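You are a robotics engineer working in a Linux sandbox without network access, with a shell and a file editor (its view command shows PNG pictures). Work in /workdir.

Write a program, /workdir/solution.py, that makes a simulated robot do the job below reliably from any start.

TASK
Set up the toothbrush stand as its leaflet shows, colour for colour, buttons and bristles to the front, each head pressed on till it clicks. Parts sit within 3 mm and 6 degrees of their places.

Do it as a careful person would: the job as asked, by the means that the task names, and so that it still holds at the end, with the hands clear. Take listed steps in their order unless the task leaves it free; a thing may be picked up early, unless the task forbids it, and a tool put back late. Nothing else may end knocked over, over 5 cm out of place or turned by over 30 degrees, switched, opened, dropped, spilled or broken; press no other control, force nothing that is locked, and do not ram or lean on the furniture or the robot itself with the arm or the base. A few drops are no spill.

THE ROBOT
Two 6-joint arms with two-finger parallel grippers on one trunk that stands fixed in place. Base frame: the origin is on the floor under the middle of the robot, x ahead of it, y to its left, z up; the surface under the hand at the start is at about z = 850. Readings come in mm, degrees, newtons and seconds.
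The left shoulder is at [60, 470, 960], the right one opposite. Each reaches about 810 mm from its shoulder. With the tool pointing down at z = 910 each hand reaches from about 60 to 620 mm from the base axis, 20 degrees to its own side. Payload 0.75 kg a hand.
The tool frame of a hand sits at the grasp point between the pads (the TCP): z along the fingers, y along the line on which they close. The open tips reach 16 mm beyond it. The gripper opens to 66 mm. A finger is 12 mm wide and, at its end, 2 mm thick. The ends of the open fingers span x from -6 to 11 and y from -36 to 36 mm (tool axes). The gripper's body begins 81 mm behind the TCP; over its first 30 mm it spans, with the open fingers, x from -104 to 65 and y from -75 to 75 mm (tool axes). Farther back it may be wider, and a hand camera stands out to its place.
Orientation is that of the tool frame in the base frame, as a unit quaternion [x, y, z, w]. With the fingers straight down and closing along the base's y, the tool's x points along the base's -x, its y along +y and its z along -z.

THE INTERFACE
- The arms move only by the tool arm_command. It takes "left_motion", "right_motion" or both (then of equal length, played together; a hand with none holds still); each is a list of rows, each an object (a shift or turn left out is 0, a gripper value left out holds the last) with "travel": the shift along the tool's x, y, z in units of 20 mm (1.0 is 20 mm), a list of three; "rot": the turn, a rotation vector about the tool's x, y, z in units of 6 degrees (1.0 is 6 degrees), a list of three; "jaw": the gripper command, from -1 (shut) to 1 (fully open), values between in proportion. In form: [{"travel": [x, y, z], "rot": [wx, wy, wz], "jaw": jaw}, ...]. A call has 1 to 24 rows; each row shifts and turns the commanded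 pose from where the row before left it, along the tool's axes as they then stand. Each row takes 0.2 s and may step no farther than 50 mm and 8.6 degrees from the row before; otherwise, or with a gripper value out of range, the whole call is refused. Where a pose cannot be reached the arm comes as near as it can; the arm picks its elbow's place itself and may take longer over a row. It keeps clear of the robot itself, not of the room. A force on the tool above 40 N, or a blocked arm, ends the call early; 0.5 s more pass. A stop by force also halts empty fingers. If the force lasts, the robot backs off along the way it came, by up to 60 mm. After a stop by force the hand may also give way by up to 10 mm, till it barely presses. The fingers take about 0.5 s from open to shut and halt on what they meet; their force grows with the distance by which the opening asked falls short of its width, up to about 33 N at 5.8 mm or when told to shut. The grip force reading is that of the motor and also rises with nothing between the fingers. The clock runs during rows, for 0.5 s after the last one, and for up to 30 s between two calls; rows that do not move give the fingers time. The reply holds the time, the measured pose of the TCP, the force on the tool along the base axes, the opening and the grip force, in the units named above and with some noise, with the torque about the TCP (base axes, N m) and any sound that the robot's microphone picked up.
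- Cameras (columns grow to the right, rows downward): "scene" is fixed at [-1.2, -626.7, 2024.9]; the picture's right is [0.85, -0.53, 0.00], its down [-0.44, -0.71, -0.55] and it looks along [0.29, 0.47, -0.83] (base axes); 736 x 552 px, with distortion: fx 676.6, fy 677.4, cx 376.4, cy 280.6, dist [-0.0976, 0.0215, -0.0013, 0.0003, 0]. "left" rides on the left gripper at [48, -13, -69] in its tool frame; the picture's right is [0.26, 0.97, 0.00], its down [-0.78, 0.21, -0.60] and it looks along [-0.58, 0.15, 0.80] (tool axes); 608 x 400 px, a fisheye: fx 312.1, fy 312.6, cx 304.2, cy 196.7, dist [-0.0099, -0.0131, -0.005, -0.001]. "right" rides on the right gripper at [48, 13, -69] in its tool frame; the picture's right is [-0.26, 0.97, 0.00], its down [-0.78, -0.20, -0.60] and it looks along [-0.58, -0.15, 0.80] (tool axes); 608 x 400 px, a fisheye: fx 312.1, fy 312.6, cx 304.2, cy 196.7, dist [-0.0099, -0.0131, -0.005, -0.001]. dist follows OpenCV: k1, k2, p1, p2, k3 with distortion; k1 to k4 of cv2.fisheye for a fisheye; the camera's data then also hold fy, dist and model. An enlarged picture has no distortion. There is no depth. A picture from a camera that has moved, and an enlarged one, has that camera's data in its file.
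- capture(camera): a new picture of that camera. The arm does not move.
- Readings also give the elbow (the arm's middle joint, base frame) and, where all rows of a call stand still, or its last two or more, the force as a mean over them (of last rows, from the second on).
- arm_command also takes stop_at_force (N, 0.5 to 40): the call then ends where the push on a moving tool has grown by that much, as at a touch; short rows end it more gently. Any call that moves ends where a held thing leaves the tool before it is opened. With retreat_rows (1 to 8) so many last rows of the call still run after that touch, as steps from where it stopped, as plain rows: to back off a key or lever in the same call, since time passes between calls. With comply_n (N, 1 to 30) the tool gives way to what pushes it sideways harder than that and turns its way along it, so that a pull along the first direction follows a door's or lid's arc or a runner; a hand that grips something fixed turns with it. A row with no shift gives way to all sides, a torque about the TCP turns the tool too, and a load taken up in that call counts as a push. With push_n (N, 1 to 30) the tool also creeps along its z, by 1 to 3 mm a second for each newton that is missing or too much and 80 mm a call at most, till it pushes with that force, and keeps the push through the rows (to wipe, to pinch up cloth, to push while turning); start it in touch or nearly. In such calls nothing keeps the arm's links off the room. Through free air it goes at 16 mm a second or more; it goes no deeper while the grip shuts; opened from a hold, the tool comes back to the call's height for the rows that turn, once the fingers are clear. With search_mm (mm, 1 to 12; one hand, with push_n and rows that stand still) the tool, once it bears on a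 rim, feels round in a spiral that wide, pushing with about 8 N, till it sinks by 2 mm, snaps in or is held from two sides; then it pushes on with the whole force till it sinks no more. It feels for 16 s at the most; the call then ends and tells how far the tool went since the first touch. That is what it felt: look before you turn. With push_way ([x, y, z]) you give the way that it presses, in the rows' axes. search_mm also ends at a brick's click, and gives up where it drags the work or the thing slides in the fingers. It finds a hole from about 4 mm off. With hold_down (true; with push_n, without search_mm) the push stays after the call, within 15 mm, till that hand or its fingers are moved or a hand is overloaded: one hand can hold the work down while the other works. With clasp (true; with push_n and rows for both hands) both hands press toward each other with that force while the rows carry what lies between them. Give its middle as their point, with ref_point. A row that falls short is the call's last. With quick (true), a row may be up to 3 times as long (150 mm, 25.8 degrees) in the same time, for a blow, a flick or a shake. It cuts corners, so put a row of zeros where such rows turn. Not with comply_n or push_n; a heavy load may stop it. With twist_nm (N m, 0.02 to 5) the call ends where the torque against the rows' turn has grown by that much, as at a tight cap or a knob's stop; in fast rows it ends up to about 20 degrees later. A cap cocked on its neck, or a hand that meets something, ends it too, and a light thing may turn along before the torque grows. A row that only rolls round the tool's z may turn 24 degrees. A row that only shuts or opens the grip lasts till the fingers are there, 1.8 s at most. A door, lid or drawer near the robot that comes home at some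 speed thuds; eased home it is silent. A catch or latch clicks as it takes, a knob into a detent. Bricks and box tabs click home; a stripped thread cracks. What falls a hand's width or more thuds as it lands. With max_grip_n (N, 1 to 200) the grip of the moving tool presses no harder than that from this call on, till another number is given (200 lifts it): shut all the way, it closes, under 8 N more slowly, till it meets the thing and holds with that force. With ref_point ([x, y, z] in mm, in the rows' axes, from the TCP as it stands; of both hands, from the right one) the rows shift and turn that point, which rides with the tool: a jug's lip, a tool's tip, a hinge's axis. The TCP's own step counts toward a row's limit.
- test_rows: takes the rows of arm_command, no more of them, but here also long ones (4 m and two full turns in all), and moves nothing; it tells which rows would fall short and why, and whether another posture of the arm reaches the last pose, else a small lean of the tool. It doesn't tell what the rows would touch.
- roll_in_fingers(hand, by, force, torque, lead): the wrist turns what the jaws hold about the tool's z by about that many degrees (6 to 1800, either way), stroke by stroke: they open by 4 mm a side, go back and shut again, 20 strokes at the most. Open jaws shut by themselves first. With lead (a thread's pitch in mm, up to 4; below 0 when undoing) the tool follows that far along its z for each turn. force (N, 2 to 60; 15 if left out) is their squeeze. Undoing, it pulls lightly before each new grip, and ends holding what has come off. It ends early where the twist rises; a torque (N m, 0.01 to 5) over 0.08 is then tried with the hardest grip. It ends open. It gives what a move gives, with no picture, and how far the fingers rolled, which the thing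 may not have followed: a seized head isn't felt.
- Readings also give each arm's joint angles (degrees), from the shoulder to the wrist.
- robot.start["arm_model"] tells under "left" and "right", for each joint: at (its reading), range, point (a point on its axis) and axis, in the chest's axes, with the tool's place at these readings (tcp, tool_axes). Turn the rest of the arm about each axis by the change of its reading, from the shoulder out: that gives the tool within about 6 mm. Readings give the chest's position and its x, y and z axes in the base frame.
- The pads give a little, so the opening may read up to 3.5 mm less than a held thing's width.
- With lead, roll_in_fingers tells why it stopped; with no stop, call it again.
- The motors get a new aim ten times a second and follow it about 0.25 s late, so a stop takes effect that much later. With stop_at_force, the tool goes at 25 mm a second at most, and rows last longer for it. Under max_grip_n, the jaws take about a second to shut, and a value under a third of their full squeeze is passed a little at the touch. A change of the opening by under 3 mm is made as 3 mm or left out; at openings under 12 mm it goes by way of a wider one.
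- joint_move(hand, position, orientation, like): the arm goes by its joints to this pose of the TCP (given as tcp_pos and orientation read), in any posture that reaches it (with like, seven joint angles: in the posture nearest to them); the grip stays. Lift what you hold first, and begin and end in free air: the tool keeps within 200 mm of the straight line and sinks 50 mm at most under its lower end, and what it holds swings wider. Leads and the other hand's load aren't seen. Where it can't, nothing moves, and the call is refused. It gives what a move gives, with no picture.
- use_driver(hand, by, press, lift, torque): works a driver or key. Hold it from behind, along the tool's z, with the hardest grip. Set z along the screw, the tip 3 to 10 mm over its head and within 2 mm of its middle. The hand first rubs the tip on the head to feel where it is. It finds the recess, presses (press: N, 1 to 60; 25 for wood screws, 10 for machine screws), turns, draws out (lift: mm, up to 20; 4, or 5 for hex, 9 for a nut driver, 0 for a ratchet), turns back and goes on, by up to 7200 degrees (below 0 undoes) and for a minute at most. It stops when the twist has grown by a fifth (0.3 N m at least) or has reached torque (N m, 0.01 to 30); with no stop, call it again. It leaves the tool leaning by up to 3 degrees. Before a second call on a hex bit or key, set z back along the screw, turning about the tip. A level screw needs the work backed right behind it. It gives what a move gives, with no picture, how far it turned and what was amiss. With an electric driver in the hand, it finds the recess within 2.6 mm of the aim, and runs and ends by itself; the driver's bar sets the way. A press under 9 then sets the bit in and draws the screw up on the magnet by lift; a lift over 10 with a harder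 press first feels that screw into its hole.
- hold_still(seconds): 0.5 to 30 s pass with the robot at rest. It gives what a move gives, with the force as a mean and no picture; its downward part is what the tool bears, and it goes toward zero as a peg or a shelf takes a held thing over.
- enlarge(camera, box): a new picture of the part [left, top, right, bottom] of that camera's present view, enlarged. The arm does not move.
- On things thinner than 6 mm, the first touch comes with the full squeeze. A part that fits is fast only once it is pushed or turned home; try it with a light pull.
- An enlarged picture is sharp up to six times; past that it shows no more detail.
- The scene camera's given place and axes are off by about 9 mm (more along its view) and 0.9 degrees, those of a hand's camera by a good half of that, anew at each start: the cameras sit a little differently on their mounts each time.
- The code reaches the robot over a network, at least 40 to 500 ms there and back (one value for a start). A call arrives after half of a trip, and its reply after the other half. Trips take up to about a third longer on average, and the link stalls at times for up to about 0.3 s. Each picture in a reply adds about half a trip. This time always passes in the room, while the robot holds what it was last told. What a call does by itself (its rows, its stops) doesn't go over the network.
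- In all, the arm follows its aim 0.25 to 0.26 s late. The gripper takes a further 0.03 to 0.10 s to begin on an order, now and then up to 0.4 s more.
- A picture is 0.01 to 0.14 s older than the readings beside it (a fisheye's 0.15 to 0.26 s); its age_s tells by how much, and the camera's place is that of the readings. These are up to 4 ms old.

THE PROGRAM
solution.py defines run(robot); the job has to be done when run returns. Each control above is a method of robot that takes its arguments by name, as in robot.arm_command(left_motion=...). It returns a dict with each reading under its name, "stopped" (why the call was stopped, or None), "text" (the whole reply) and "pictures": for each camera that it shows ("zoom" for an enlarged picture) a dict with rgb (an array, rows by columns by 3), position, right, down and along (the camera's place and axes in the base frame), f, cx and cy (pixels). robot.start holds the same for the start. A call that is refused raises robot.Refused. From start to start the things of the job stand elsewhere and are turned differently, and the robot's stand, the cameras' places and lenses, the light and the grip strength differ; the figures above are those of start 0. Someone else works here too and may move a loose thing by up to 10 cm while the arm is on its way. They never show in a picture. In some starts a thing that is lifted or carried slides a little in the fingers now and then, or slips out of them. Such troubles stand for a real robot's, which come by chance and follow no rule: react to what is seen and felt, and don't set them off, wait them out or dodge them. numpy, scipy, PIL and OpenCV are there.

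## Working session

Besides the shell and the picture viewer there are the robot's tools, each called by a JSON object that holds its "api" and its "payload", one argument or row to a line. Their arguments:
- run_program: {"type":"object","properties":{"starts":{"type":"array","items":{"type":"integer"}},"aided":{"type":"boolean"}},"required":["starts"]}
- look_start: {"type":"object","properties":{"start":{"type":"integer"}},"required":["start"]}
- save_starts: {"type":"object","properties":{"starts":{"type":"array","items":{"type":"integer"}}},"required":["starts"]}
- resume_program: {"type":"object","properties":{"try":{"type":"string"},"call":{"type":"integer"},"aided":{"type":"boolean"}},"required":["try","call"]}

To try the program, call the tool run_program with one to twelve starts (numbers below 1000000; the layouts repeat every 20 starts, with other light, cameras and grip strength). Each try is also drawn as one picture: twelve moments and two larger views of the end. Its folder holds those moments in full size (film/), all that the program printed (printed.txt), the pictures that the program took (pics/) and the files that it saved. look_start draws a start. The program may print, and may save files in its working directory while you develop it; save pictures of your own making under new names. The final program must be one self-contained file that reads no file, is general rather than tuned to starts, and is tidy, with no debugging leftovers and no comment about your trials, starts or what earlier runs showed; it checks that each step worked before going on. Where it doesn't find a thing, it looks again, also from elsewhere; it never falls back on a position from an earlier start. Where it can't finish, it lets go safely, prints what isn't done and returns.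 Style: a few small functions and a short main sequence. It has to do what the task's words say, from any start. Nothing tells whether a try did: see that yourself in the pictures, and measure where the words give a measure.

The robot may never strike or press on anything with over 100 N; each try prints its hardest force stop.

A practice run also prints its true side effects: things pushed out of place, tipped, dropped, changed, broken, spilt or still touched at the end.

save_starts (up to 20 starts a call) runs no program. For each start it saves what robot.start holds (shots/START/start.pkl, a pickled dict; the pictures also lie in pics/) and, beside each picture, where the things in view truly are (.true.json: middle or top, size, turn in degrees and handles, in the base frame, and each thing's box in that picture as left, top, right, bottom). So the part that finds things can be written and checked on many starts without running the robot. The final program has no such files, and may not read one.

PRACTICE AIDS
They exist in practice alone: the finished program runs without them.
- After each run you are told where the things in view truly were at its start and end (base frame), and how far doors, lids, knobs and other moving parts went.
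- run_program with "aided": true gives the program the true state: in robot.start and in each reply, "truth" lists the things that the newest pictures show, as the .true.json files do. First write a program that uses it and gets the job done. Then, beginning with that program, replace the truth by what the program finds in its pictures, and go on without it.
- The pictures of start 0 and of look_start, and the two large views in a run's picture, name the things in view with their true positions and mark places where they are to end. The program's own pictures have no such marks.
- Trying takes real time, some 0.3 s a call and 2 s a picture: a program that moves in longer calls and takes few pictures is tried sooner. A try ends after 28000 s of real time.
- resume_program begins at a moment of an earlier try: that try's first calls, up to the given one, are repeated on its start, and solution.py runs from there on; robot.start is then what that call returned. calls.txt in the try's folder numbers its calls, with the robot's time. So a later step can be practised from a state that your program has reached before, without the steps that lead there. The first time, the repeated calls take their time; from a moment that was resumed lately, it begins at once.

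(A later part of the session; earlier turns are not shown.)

View /workdir/tmp/m1.png

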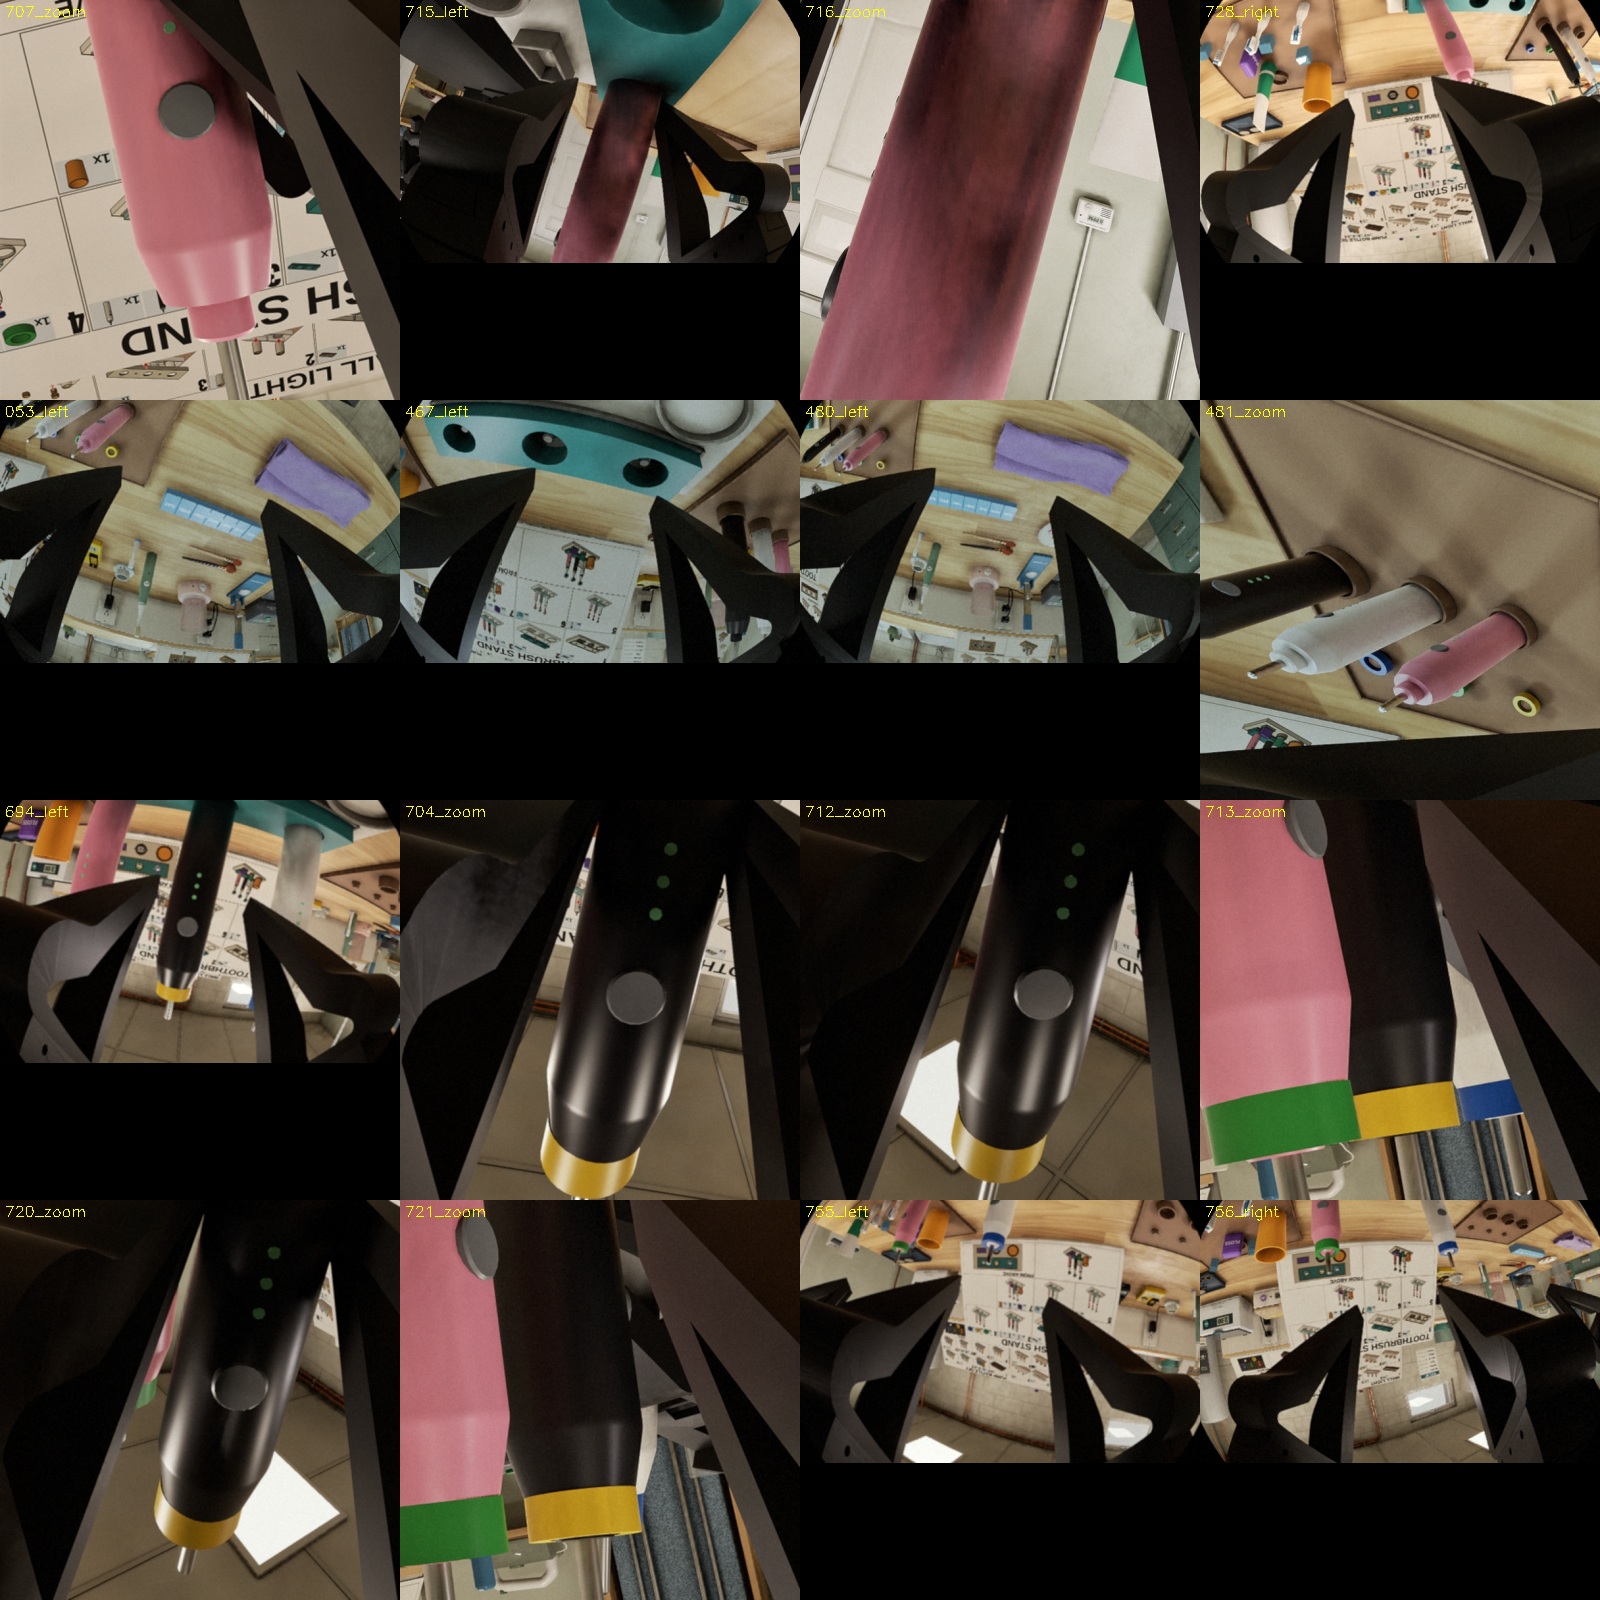

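```bash
cd /workdir; sed -n 60,300p src/j_pick.py; sed -n 1,60p src/e_arm.py | grep -n "def note" -A14; sed -n 405,451p runs/061_start315/calls.txt | awk '{printf "%s:%s ",$1,$4}'; cat runs/061_start315/pics/053_left.json | head -c 900; ls shots | tr '\n' ' '
```

```text
    @property
    def rides(self):
        return self.off()[2] > self.way.entry / 3

    def loosen_host(self, amount):
        if self.host:
            self.host.loosen(amount, amount)

    def hand(self, height):
        """The tool's pose that holds the part at a height over its seat."""
        return self.goal @ shift(z=height) @ inv(self.thing.local)

    def plan(self):
        """Choose the grip, and the turn of the part in its seat, that suit both ends of the way best.

        A part that is astray may be taken with the very fingertips; if its turn isn't known, it has to be stood up first.
        One that is to be laid down may be taken square to its axis, and a cover also as if it stood.
        """
        world, arm, thing, way = self.world, self.arm, self.thing, self.way
        if self.host and not thing.turn_known:
            return HOPELESS
        ends = settled(thing.pose), self.goal @ shift(z=way.drop)
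        hosts = [self.host, world.base] if self.host else []
        others = world.obstacles([world.left, world.right, thing, *hosts])
        flips = [np.eye(4)]
        if thing.shape is COVER and lies(ends[1]):
            flips.append(max(itertools.chain(*COVER_FLIPS), key=lambda flip: (ends[0] @ flip)[2, 2]))

        def grip(flip, height, tilt, depth, side):
            hand = aimed(way.aside[side % 180 > 0] + height * UP, 0, tilt * DEG) @ shift(-2.3, 0, -depth)
            return flips[flip] @ pose(rz(side * DEG)) @ hand

        @functools.cache
        def posture(end, *hold):
            T = ends[end] @ grip(*hold)
            path = [arm.reach(P) for P in (T, T @ shift(z=-20), T @ shift(z=-45), shift(z=way.clear - way.drop + 10) @ T)]
            if any(q is None for q in path) or abs(T[2, 1]) > 0.4:
                return path, np.inf
            return path, 3 * max(map(strain, path)) ** 2 + end * (max(55 - path[3][2] / DEG, 0) / 12) ** 2 + 10 * abs(T[2, 1])

        @functools.cache
        def crowding(end, width, *hold):
            path, floor = posture(end, *hold)[0], min(TRAY, apply(ends[end], thing.shape.points)[:, 2].min())
            own = [(thing.shape, ends[end])] + [(host.shape, host.pose) for host in hosts]
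            near, far = world.room(arm, path[:3], width, own, floor=floor).min(), world.room(arm, path, width, others, floor=0).min()
            return 3 * np.exp(-near / 2) + 5 * np.exp(-far / 5) + 8 * np.exp(-far / 1.5)

        choices, depths = [], [way.depth] + [way.depth + 3, 14.5] * thing.astray
        tilts = [*way.tilts] + [90, 110] * int(lies(ends[1]))
        for flip, height, tilt, depth, side in itertools.product(range(len(flips)), way.heights, tilts, depths, way.sides):
            failures = sum(hand is arm and abs(wrap(side - s, 360)) < 15 for hand, s in thing.failed_grips)
            oddness = ((tilt - np.mean(way.tilts)) / 40) ** 2 + (depth - way.depth) / 3 + failures
            for turn in range(0, 360, 360 * flip or round(thing.kind.period / DEG) or 10):
                holds = (0, flip, height, tilt, depth, side), (1, flip, height, tilt, depth, (side + turn) % 360)
                choices.append((sum(posture(*h)[1] for h in holds) + oddness, holds, turn))
        best = HOPELESS, None, 0
        for cost, holds, turn in sorted(choices):
            if cost > best[0]:
                break
            width = min(way.sides[holds[0][-1]] + MARGIN, 66)
            best = min(best, (cost + sum(crowding(h[0], width, *h[1:]) for h in holds), holds, turn), key=lambda b: b[0])
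        self.chosen = best  # DEV
        if best[1]:
            self.side = best[1][0][-1]
            self.grip, self.width = grip(*best[1][0][1:]), way.sides[self.side]
            self.seat = self.seat @ pose(rz(best[2] * DEG))
        return best[0]

    def grasp(self):
        """Come up to the part along the fingers, looking on the way, and shut them on it."""
        world, arm, thing = self.world, self.arm, self.thing
        world.park(self.helper)
        arm.jaws(self.width + MARGIN)
        world.move(arm, settled(thing.pose) @ self.grip @ shift(z=-45))
        for back in (22, 0):
            if world.look(arm).seen[thing] is False and not thing.placed:
                raise Lost(f"the {thing.name} has moved")
            if arm.settle(settled(thing.pose) @ self.grip @ shift(z=-back), 1 + back / 10) > 7:
                raise Lost(f"the hand doesn't get to the {thing.name}")
        arm.jaws(0, max_grip_n=self.way.squeeze)
        note("grip", arm.width, self.width)  # DEV
        if not -6 < arm.width - self.width < 4.5:
            raise Lost(f"the fingers missed the {thing.name}")
        thing.attach(arm.tool)
        arm.held, arm.clicked, thing.placed, self.opening = thing, False, False, arm.width
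        thing.loosen(1, 1.5)

    def square(self):
        """The floss box lies flat on the pads, which tells its turn better than its rounded outline does."""
        if self.arm.held and self.thing.shape is FLOSS:
            self.thing.pin_turn(inv(self.grip))

    def feel_held(self):
        """True if the fingers have closed further on the part."""
        if self.arm.width < self.way.least:
            raise Lost(f"the {self.thing.name} has slipped out")
        return self.arm.width < self.opening - 2.5

    def follow_held(self):
        """See how the part sits in the fingers."""
        if self.feel_held():
            self.world.view(self.arm).find_held(self.thing)
            self.opening = self.arm.width
        self.thing.slip(0.15)
        self.world.look(self.arm)
        self.square()
        if self.pivoted:
            raise Stuck(f"the {self.thing.name} has turned in the fingers")

    def off(self):
        """Where the part's foot is, from its seat."""
        return self.thing.pose[:3, 3] - self.goal[:3, 3]

    def twist(self):
        return wrap(heading((inv(self.goal) @ self.thing.pose)[:, 0]), self.thing.kind.period or 1e-9)

    def funnel(self, height):
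        """Where the foot should be at a height: on a slope that leads into the fit."""
        way = self.way
        aside = self.arm.slope(self.hand(way.entry))[:2] * max(height - way.entry - 1, 0)
        aside *= min(1, way.play / (norm(aside) + 1e-9))
        if self.host:
            aside += self.host.pose[:2, 1] * np.interp(way.entry - height, (4, 14), (0, way.nestle))
        return np.r_[aside, height]

    def over(self, height):
        return shift(*self.funnel(height)) @ self.hand(0)

    def watch(self, point):
        """Enlarged views of a point from both hands: those of them that show the part."""
        self.arm.tool.forget(0.7, doubt(0.8, 0.3))
        self.thing.loosen(0.3, (0.8, 0.8, 0.6))
        self.loosen_host(0.2)
        views = [self.world.look(arm, point, 25 + self.thing.shape.high[0]) for arm in (self.arm, self.helper)]
        self.square()
        note("rel", offset(self.goal, self.thing.pose) / doubt(1, 1))  # DEV
        return [view for view in views if view.seen[self.thing]]

    def watch_mouth(self):
        return self.watch(apply(self.goal, (self.way.entry + 4) * UP))

    def watch_face(self):
        """The same views of the part's upper end, which tell its turn."""
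        thing = self.thing
        thing.loosen(0, (0, 0, 2.5 * self.way.turns))
        views = self.watch(apply(thing.pose, 0.72 * thing.shape.high[2] * UP))
        if self.way.turns and not any([view.see_tufts(thing) for view in views]) and self.arm.held:
            for view in views:
                view.find_turn(thing)
        return views

    def bring(self):
        """Take the part over its seat; if it slips on the way, see how it hangs then and go on."""
        self.follow_held()
        note("held", offset(inv(self.grip), self.thing.local) / doubt(1, 1))  # DEV
        try:
            self.world.move(self.arm, self.over(self.way.clear + 24))
        except Stuck:
            if not self.feel_held():
                raise
        if self.feel_held():
            self.bring()

    def lift(self):
        self.arm.follow(self.arm.line(shift(z=35) @ self.arm.tool.pose))
        note("lifted", self)  # DEV
        self.bring()

    def post_helper(self, turn, tilt):
        """Have the other hand watch the seat from the side."""
        azimuth = heading(self.arm.tool.pose[:, 2]) + (self.arm.side * 90 + turn) * DEG
        mouth = apply(self.goal, self.way.entry * UP)
        self.world.visit(self.helper, self.world.viewpoints(self.helper, mouth, 250, azimuth, tilt * DEG, [self.thing, self.host]))

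    def nudge(self, d):
        """Shift the hand a little; false if something holds it back hard."""
        return self.arm.slide(d) and self.arm.pressing < 27

    def centre(self):
        """Shift the part across the arm, where the waist's friction holds it back, till it is in line with its seat."""
        across = rz(self.arm.q[0])[:, 1]
        for _ in range(7):
            miss = (self.funnel(self.off()[2]) - self.off()) @ across
            if abs(miss) < 0.7 or not self.nudge(np.copysign(np.clip(abs(miss), 1, 2.5), miss) * across):
                return

    def lower(self, height, step, patience=np.inf):
        """Come down to a height in steps; false if the part stays behind by more than patience."""
        lag = 0
        trace = []  # DEV
        for _ in range(20):
            if self.feel_held() or self.off()[2] <= height or lag > patience:
                break
            if 4.8 - self.way.loose < self.off()[2] - self.way.entry < 11 and lag < 2:
                self.centre()
            now = self.off()
            aside = (self.funnel(now[2] - step) - self.funnel(now[2]) + 0.6 * (self.funnel(now[2]) - now)) * (1, 1, 0)
            if not self.nudge(aside * (now[2] > self.way.entry - self.way.loose) - step * UP):
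                note("HARD", self.arm.pressing)  # DEV
                break
            lag = max(lag + step + self.off()[2] - now[2], 0) * (now[2] < self.way.entry + 2.5)
            trace.append(np.r_[rz(-self.arm.q[0]) @ self.off() - self.way.entry * UP, round(self.arm.pressing)])  # DEV
        note("lower", *trace)  # DEV
        return self.off()[2] <= height

    def enter(self):
        """Lower the part from over its seat; true if it goes in. A head is faced first, as it would turn its handle along."""
        world, arm, way = self.world, self.arm, self.way
        arm.tool.forget(0.7, doubt(0.8, 0.3))
        self.follow_held()
        if world.look(self.helper).seen[world.base] is False:
            see_base(world, self.helper)
            world.park(self.helper)
            world.move(arm, self.over(way.clear + 24))
            self.post_helper(*VANTAGES[0])
        if self.snaps:
            self.align()
        arm.follow(arm.line(self.over(way.clear + 16), 3))
        self.lower(way.entry + 9, 4)
        arm.hang_free()
        self.watch_mouth()
        if self.lower(way.entry - 3.3, 2.5, 8):
            self.lower(12 if self.snaps else way.drop + 2.5, 3.5, way.patience)
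        note("down", offset(self.goal, self.thing.pose) / doubt(1, 1), arm.force)  # DEV
        return self.is_in()

    def is_in(self):
        if self.goal[2, 3] > TABLE + 100:
            self.loosen_host(0.6)
        highest = 16 if self.snaps else min(self.way.drop + 4.2, self.way.entry - 1.3)
        return bool(self.watch_mouth()) and norm(self.off()[:2]) < 6 and self.off()[2] < highest

    def align(self):
        """Turn the part, at the height where it is, to face the front."""
        for _ in range(3):
            self.watch_face()
            if abs(self.twist()) < 1.3 * DEG:
                return
            self.arm.follow(self.arm.line(self.over(self.off()[2]), 3), free=False)

49:    def note(self, reply):
50-        reading = {key[len(self.hand) + 1:]: value for key, value in reply.items() if key.startswith(self.hand + "_")}
51-        self.read = pose(Rotation.from_quat(reading["orientation"]).as_matrix(), reading["tcp_pos"])
52-        self.posture = reading["joint angles"]
53-        self.q = angles(self.shoulder, self.read, np.copysign(1, self.posture[5]))
54-        self.width, self.force = reading["gripper_width"], np.array(reading["force"])
55-
56-    def place(self, q):
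57-        return linkage(self.shoulder, q)[0]
58-
59-    def sag(self, q):
60-        T, points, axes = linkage(self.shoulder, q)
405:arm_command 406:arm_command 407:enlarge 408:enlarge 409:arm_command 410:arm_command 411:arm_command 412:test_rows 413:arm_command 414:capture 415:enlarge 416:enlarge 417:test_rows 418:arm_command 419:test_rows 420:arm_command 421:capture 422:capture 423:capture 424:capture 425:capture 426:capture 427:capture 428:capture 429:capture 430:test_rows 431:arm_command 432:test_rows 433:arm_command 434:capture 435:enlarge 436:capture 437:enlarge 438:capture 439:enlarge 440:capture 441:enlarge 442:capture 443:enlarge 444:capture 445:enlarge 446:capture 447:enlarge 448:capture 449:enlarge 450:capture 451:enlarge {"position": [267.6, 335.1, 1184.6], "right": [-0.411, 0.9106, -0.0429], "down": [0.6049, 0.3076, 0.7344], "along": [0.682, 0.2759, -0.6773], "f": 312.1, "cx": 304.2, "cy": 196.7, "fy": 312.6, "dist": [-0.0099, -0.0131, -0.005, -0.001], "model": "fisheye", "age_s": 0.176}0 1 10 11 12 13 14 15 16 17 18 19 2 3 4 5 6 7 8 9 
```

```bash
cd /workdir && P=runs/061_start310/pics; L=$(ls $P/*.png | awk -F/ '{split($NF,a,"_"); if (a[1]>=660 && a[1]<=735) print}'); python mont.py tmp/m2.png 6 300 $L; sed -n 620,682p runs/061_start311/calls.txt | awk '{printf "%s:%s:%s ",$1,$2,$4}'; cat src/e_arm.py
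```

```text
620:859.3:arm_command 621:859.4:test_rows 622:862.8:arm_command 623:862.9:test_rows 624:866.9:arm_command 625:867.0:capture 626:867.4:capture 627:867.8:enlarge 628:868.2:enlarge 629:870.3:arm_command 630:871.9:arm_command 631:871.9:capture 632:872.3:capture 633:872.6:enlarge 634:873.1:enlarge 635:881.8:test_rows 636:887.2:arm_command 637:887.2:test_rows 638:888.6:arm_command 639:889.6:arm_command 640:889.8:test_rows 641:893.8:arm_command 642:893.9:capture 643:895.7:arm_command 644:895.8:capture 645:897.6:arm_command 646:898.8:arm_command 647:899.0:test_rows 648:904.3:arm_command 649:904.4:test_rows 650:905.2:arm_command 651:905.2:enlarge 652:905.5:enlarge 653:906.4:test_rows 654:911.8:arm_command 655:911.8:test_rows 656:917.2:arm_command 657:917.3:test_rows 658:919.9:arm_command 659:920.0:enlarge 660:920.3:enlarge 661:921.2:test_rows 662:926.5:arm_command 663:926.6:test_rows 664:932.0:arm_command 665:932.1:test_rows 666:932.9:arm_command 667:933.0:enlarge 668:933.4:enlarge 669:934.0:test_rows 670:939.6:arm_command 671:939.6:test_rows 672:945.1:arm_command 673:945.2:test_rows 674:950.6:arm_command 675:950.6:test_rows 676:951.8:arm_command 677:952.8:arm_command 678:954.6:arm_command 679:955.6:arm_command 680:955.7:test_rows 681:959.1:arm_command 682:963.4:test_rows from d_see import *  # DEV

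# ---------------------------------------------------------------- the arms

UPPER, CROOK, FOREARM, HAND = np.hypot(300, 59.55), np.arctan2(59.55, 300), 300.0, 199.8
LOWEST, HIGHEST = np.array([[-170, -95, 30, -165, 10, -170], [170, 64, 165, 165, 120, 170]]) * DEG
STRETCH = 602.0  # the farthest that the wrist gets from the shoulder
FRICTION = np.array([0.3, 0.62, 0.38, 0.1, 0.05, 0.35]) * DEG  # how far each joint trails its aim
STIFFNESS = np.array([130, 270, 230, 45, 70, 10]) * 1000.0  # N mm per radian
WEIGHTS = np.array([12.5, 9.2, 6.0])  # N, as borne at the elbow, the wrist and the middle of the hand


def aimed(p, azimuth, tilt):
    """The tool at p with level jaws, leaning from straight down towards the azimuth."""
    return pose(rz(azimuth) @ ry(np.pi - tilt), p)


def linkage(shoulder, q):
    """The tool's pose, and a point on each joint's axis with that axis."""
    waist = rz(q[0])
    elbow = shoulder + waist @ ry(q[1] + CROOK)[:, 2] * UPPER
    fore = waist @ ry(q[1] + q[2])
    wrist, rolled = elbow + fore[:, 2] * FOREARM, fore @ rz(q[3])
    R = rolled @ ry(q[4]) @ rz(q[5])
    axes = np.array([UP, waist[:, 1], waist[:, 1], fore[:, 2], rolled[:, 1], R[:, 2]])
    return pose(R, wrist + R[:, 2] * HAND), np.array([shoulder, shoulder, elbow, wrist, wrist, wrist]), axes


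def angles(shoulder, T, flip=1):
    """The joint angles for a pose of the tool; beyond reach the elbow comes out straight."""
    wrist = T[:3, 3] - HAND * T[:3, 2] - shoulder
    d, slope = norm(wrist), np.arctan2(norm(wrist[:2]), wrist[2])
    a, b = (np.arccos(np.clip((u * u + d * d - v * v) / (2 * u * d), -1, 1)) for u, v in ((UPPER, FOREARM), (FOREARM, UPPER)))
    M = (rz(heading(wrist)) @ ry(slope + b)).T @ T[:3, :3]
    return np.array([heading(wrist), slope - a - CROOK, a + b + CROOK, np.arctan2(flip * M[1, 2], flip * M[0, 2]),
                     flip * lean(M), np.arctan2(flip * M[2, 1], -flip * M[2, 0])])


class Motors:
    """One arm as its motors know it: what they read, and what they must be told to get somewhere."""

    def __init__(self, robot, hand):
        self.robot, self.hand, self.side = robot, hand, 1 if hand == "left" else -1
        self.shoulder = np.array([60.0, 470.0 * self.side, 960.0])
        self.bias, self.way = np.zeros(6), np.zeros(6)
        self.note(robot.start)
        self.aim = self.q - self.sag(self.q)

    def note(self, reply):
        reading = {key[len(self.hand) + 1:]: value for key, value in reply.items() if key.startswith(self.hand + "_")}
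        self.read = pose(Rotation.from_quat(reading["orientation"]).as_matrix(), reading["tcp_pos"])
        self.posture = reading["joint angles"]
        self.q = angles(self.shoulder, self.read, np.copysign(1, self.posture[5]))
        self.width, self.force = reading["gripper_width"], np.array(reading["force"])

    def place(self, q):
        return linkage(self.shoulder, q)[0]

    def sag(self, q):
        T, points, axes = linkage(self.shoulder, q)
        arms = np.array([points[2] - points[1], points[3] - points[2], 100 * T[:3, 2]]) * WEIGHTS[:, None]
        moments = np.cross(np.cumsum(arms[::-1], 0)[::-1], -UP)
        return (moments[[0, 0, 1, 2, 2, 2]] * axes).sum(1) / STIFFNESS

    def give(self, q, force, point):
        """How far the aim has to lie beyond q for the tool to push with a force at a point."""
        _, points, axes = linkage(self.shoulder, q)
        return np.cross(axes, point - points) @ force / STIFFNESS

    def aims(self, path, extra=0.0):
        """Aims that make the joints pass along a path against their sag and friction."""
        aims, last = [], self.q
        for q in path:
            self.way = np.clip((q - last) / (0.08 * DEG), -1, 1)
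            aims.append(q - self.sag(q) + self.bias + self.way * FRICTION)
            last = q
        return np.add(aims, extra)

    def rows(self, aims):
        """The rows of arm_command that lead through the aims."""
        rows = []
        for aim in aims:
            A, B = self.place(self.aim), self.place(aim)
            step = offset(A, B)
            n = int(max(norm(step[:3]) / 48, norm(step[3:]) / (8.4 * DEG))) + 1
            for k in range(n):
                travel = rot(step[3:] * k / n).T @ step[:3] / n
                rows.append({"travel": (travel / 20).tolist(), "rot": (step[3:] / n / (6 * DEG)).tolist()})
            self.aim = aim
        return rows

    def learn(self, goal):
        """Take in how far the joints that moved freely came to rest from the goal."""
        self.bias += np.where(np.abs(self.way) > 0.99, 0.4, 0.2) * (goal - self.q).clip(-0.6 * DEG, 0.6 * DEG)

    @property
    def lead(self):
        """How far each joint's aim lies beyond it."""
        return self.aim + self.sag(self.q) - self.bias - self.q

    @property
    def pressing(self):
        """How far the tool stays behind its aim."""
        return norm(self.place(self.q + self.lead)[:3, 3] - self.read[:3, 3])

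    def hang_free(self):
        """The arm touches nothing, so no joint trails its aim by more than its friction."""
        self.bias += self.lead - self.lead.clip(-FRICTION, FRICTION)
```

View /workdir/tmp/m2.png

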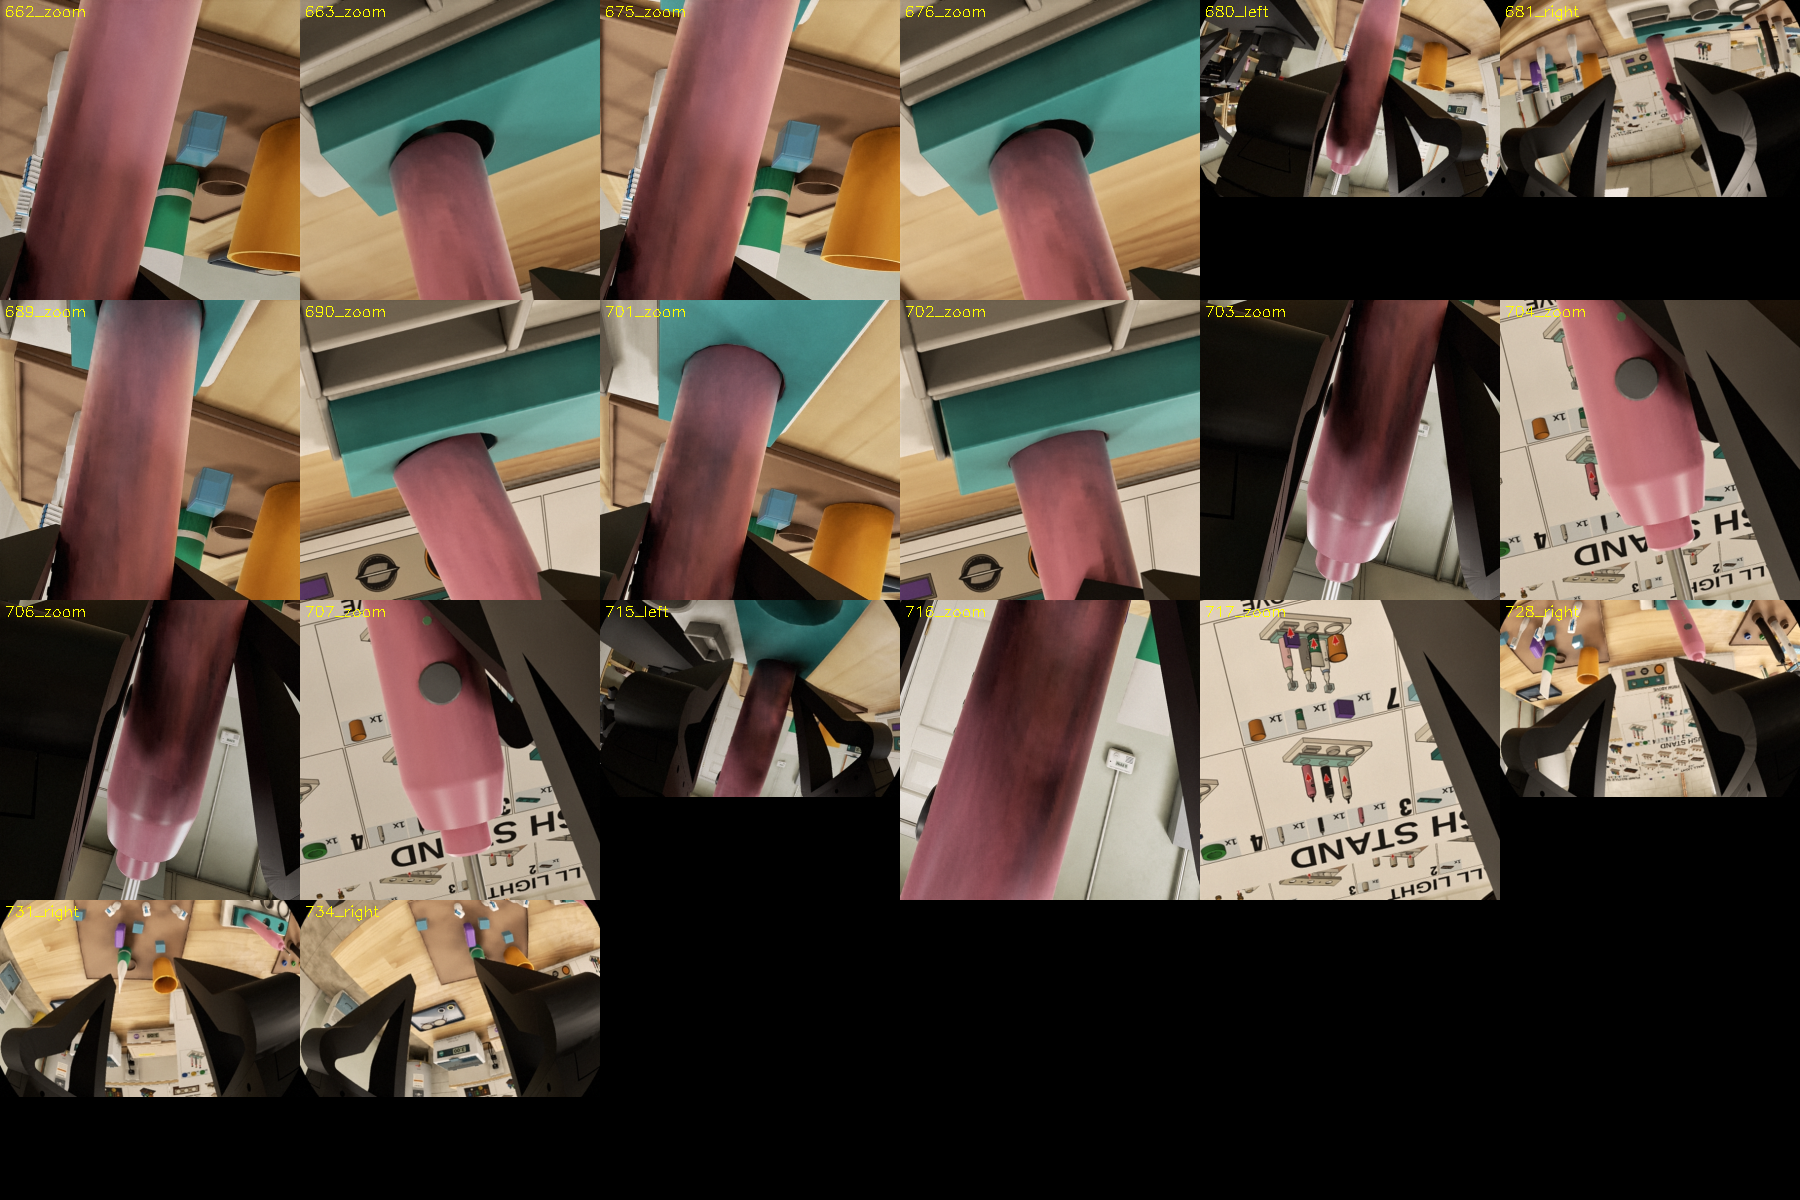

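{"api": "save_starts", "payload": {
  "starts": [315,311,310]
}}

```text
shots/315: start.pkl, pics/000_scene.true.json, pics/000_right.true.json, pics/000_left.true.json
shots/311: start.pkl, pics/000_scene.true.json, pics/000_right.true.json, pics/000_left.true.json
shots/310: start.pkl, pics/000_scene.true.json, pics/000_right.true.json, pics/000_left.true.json
```

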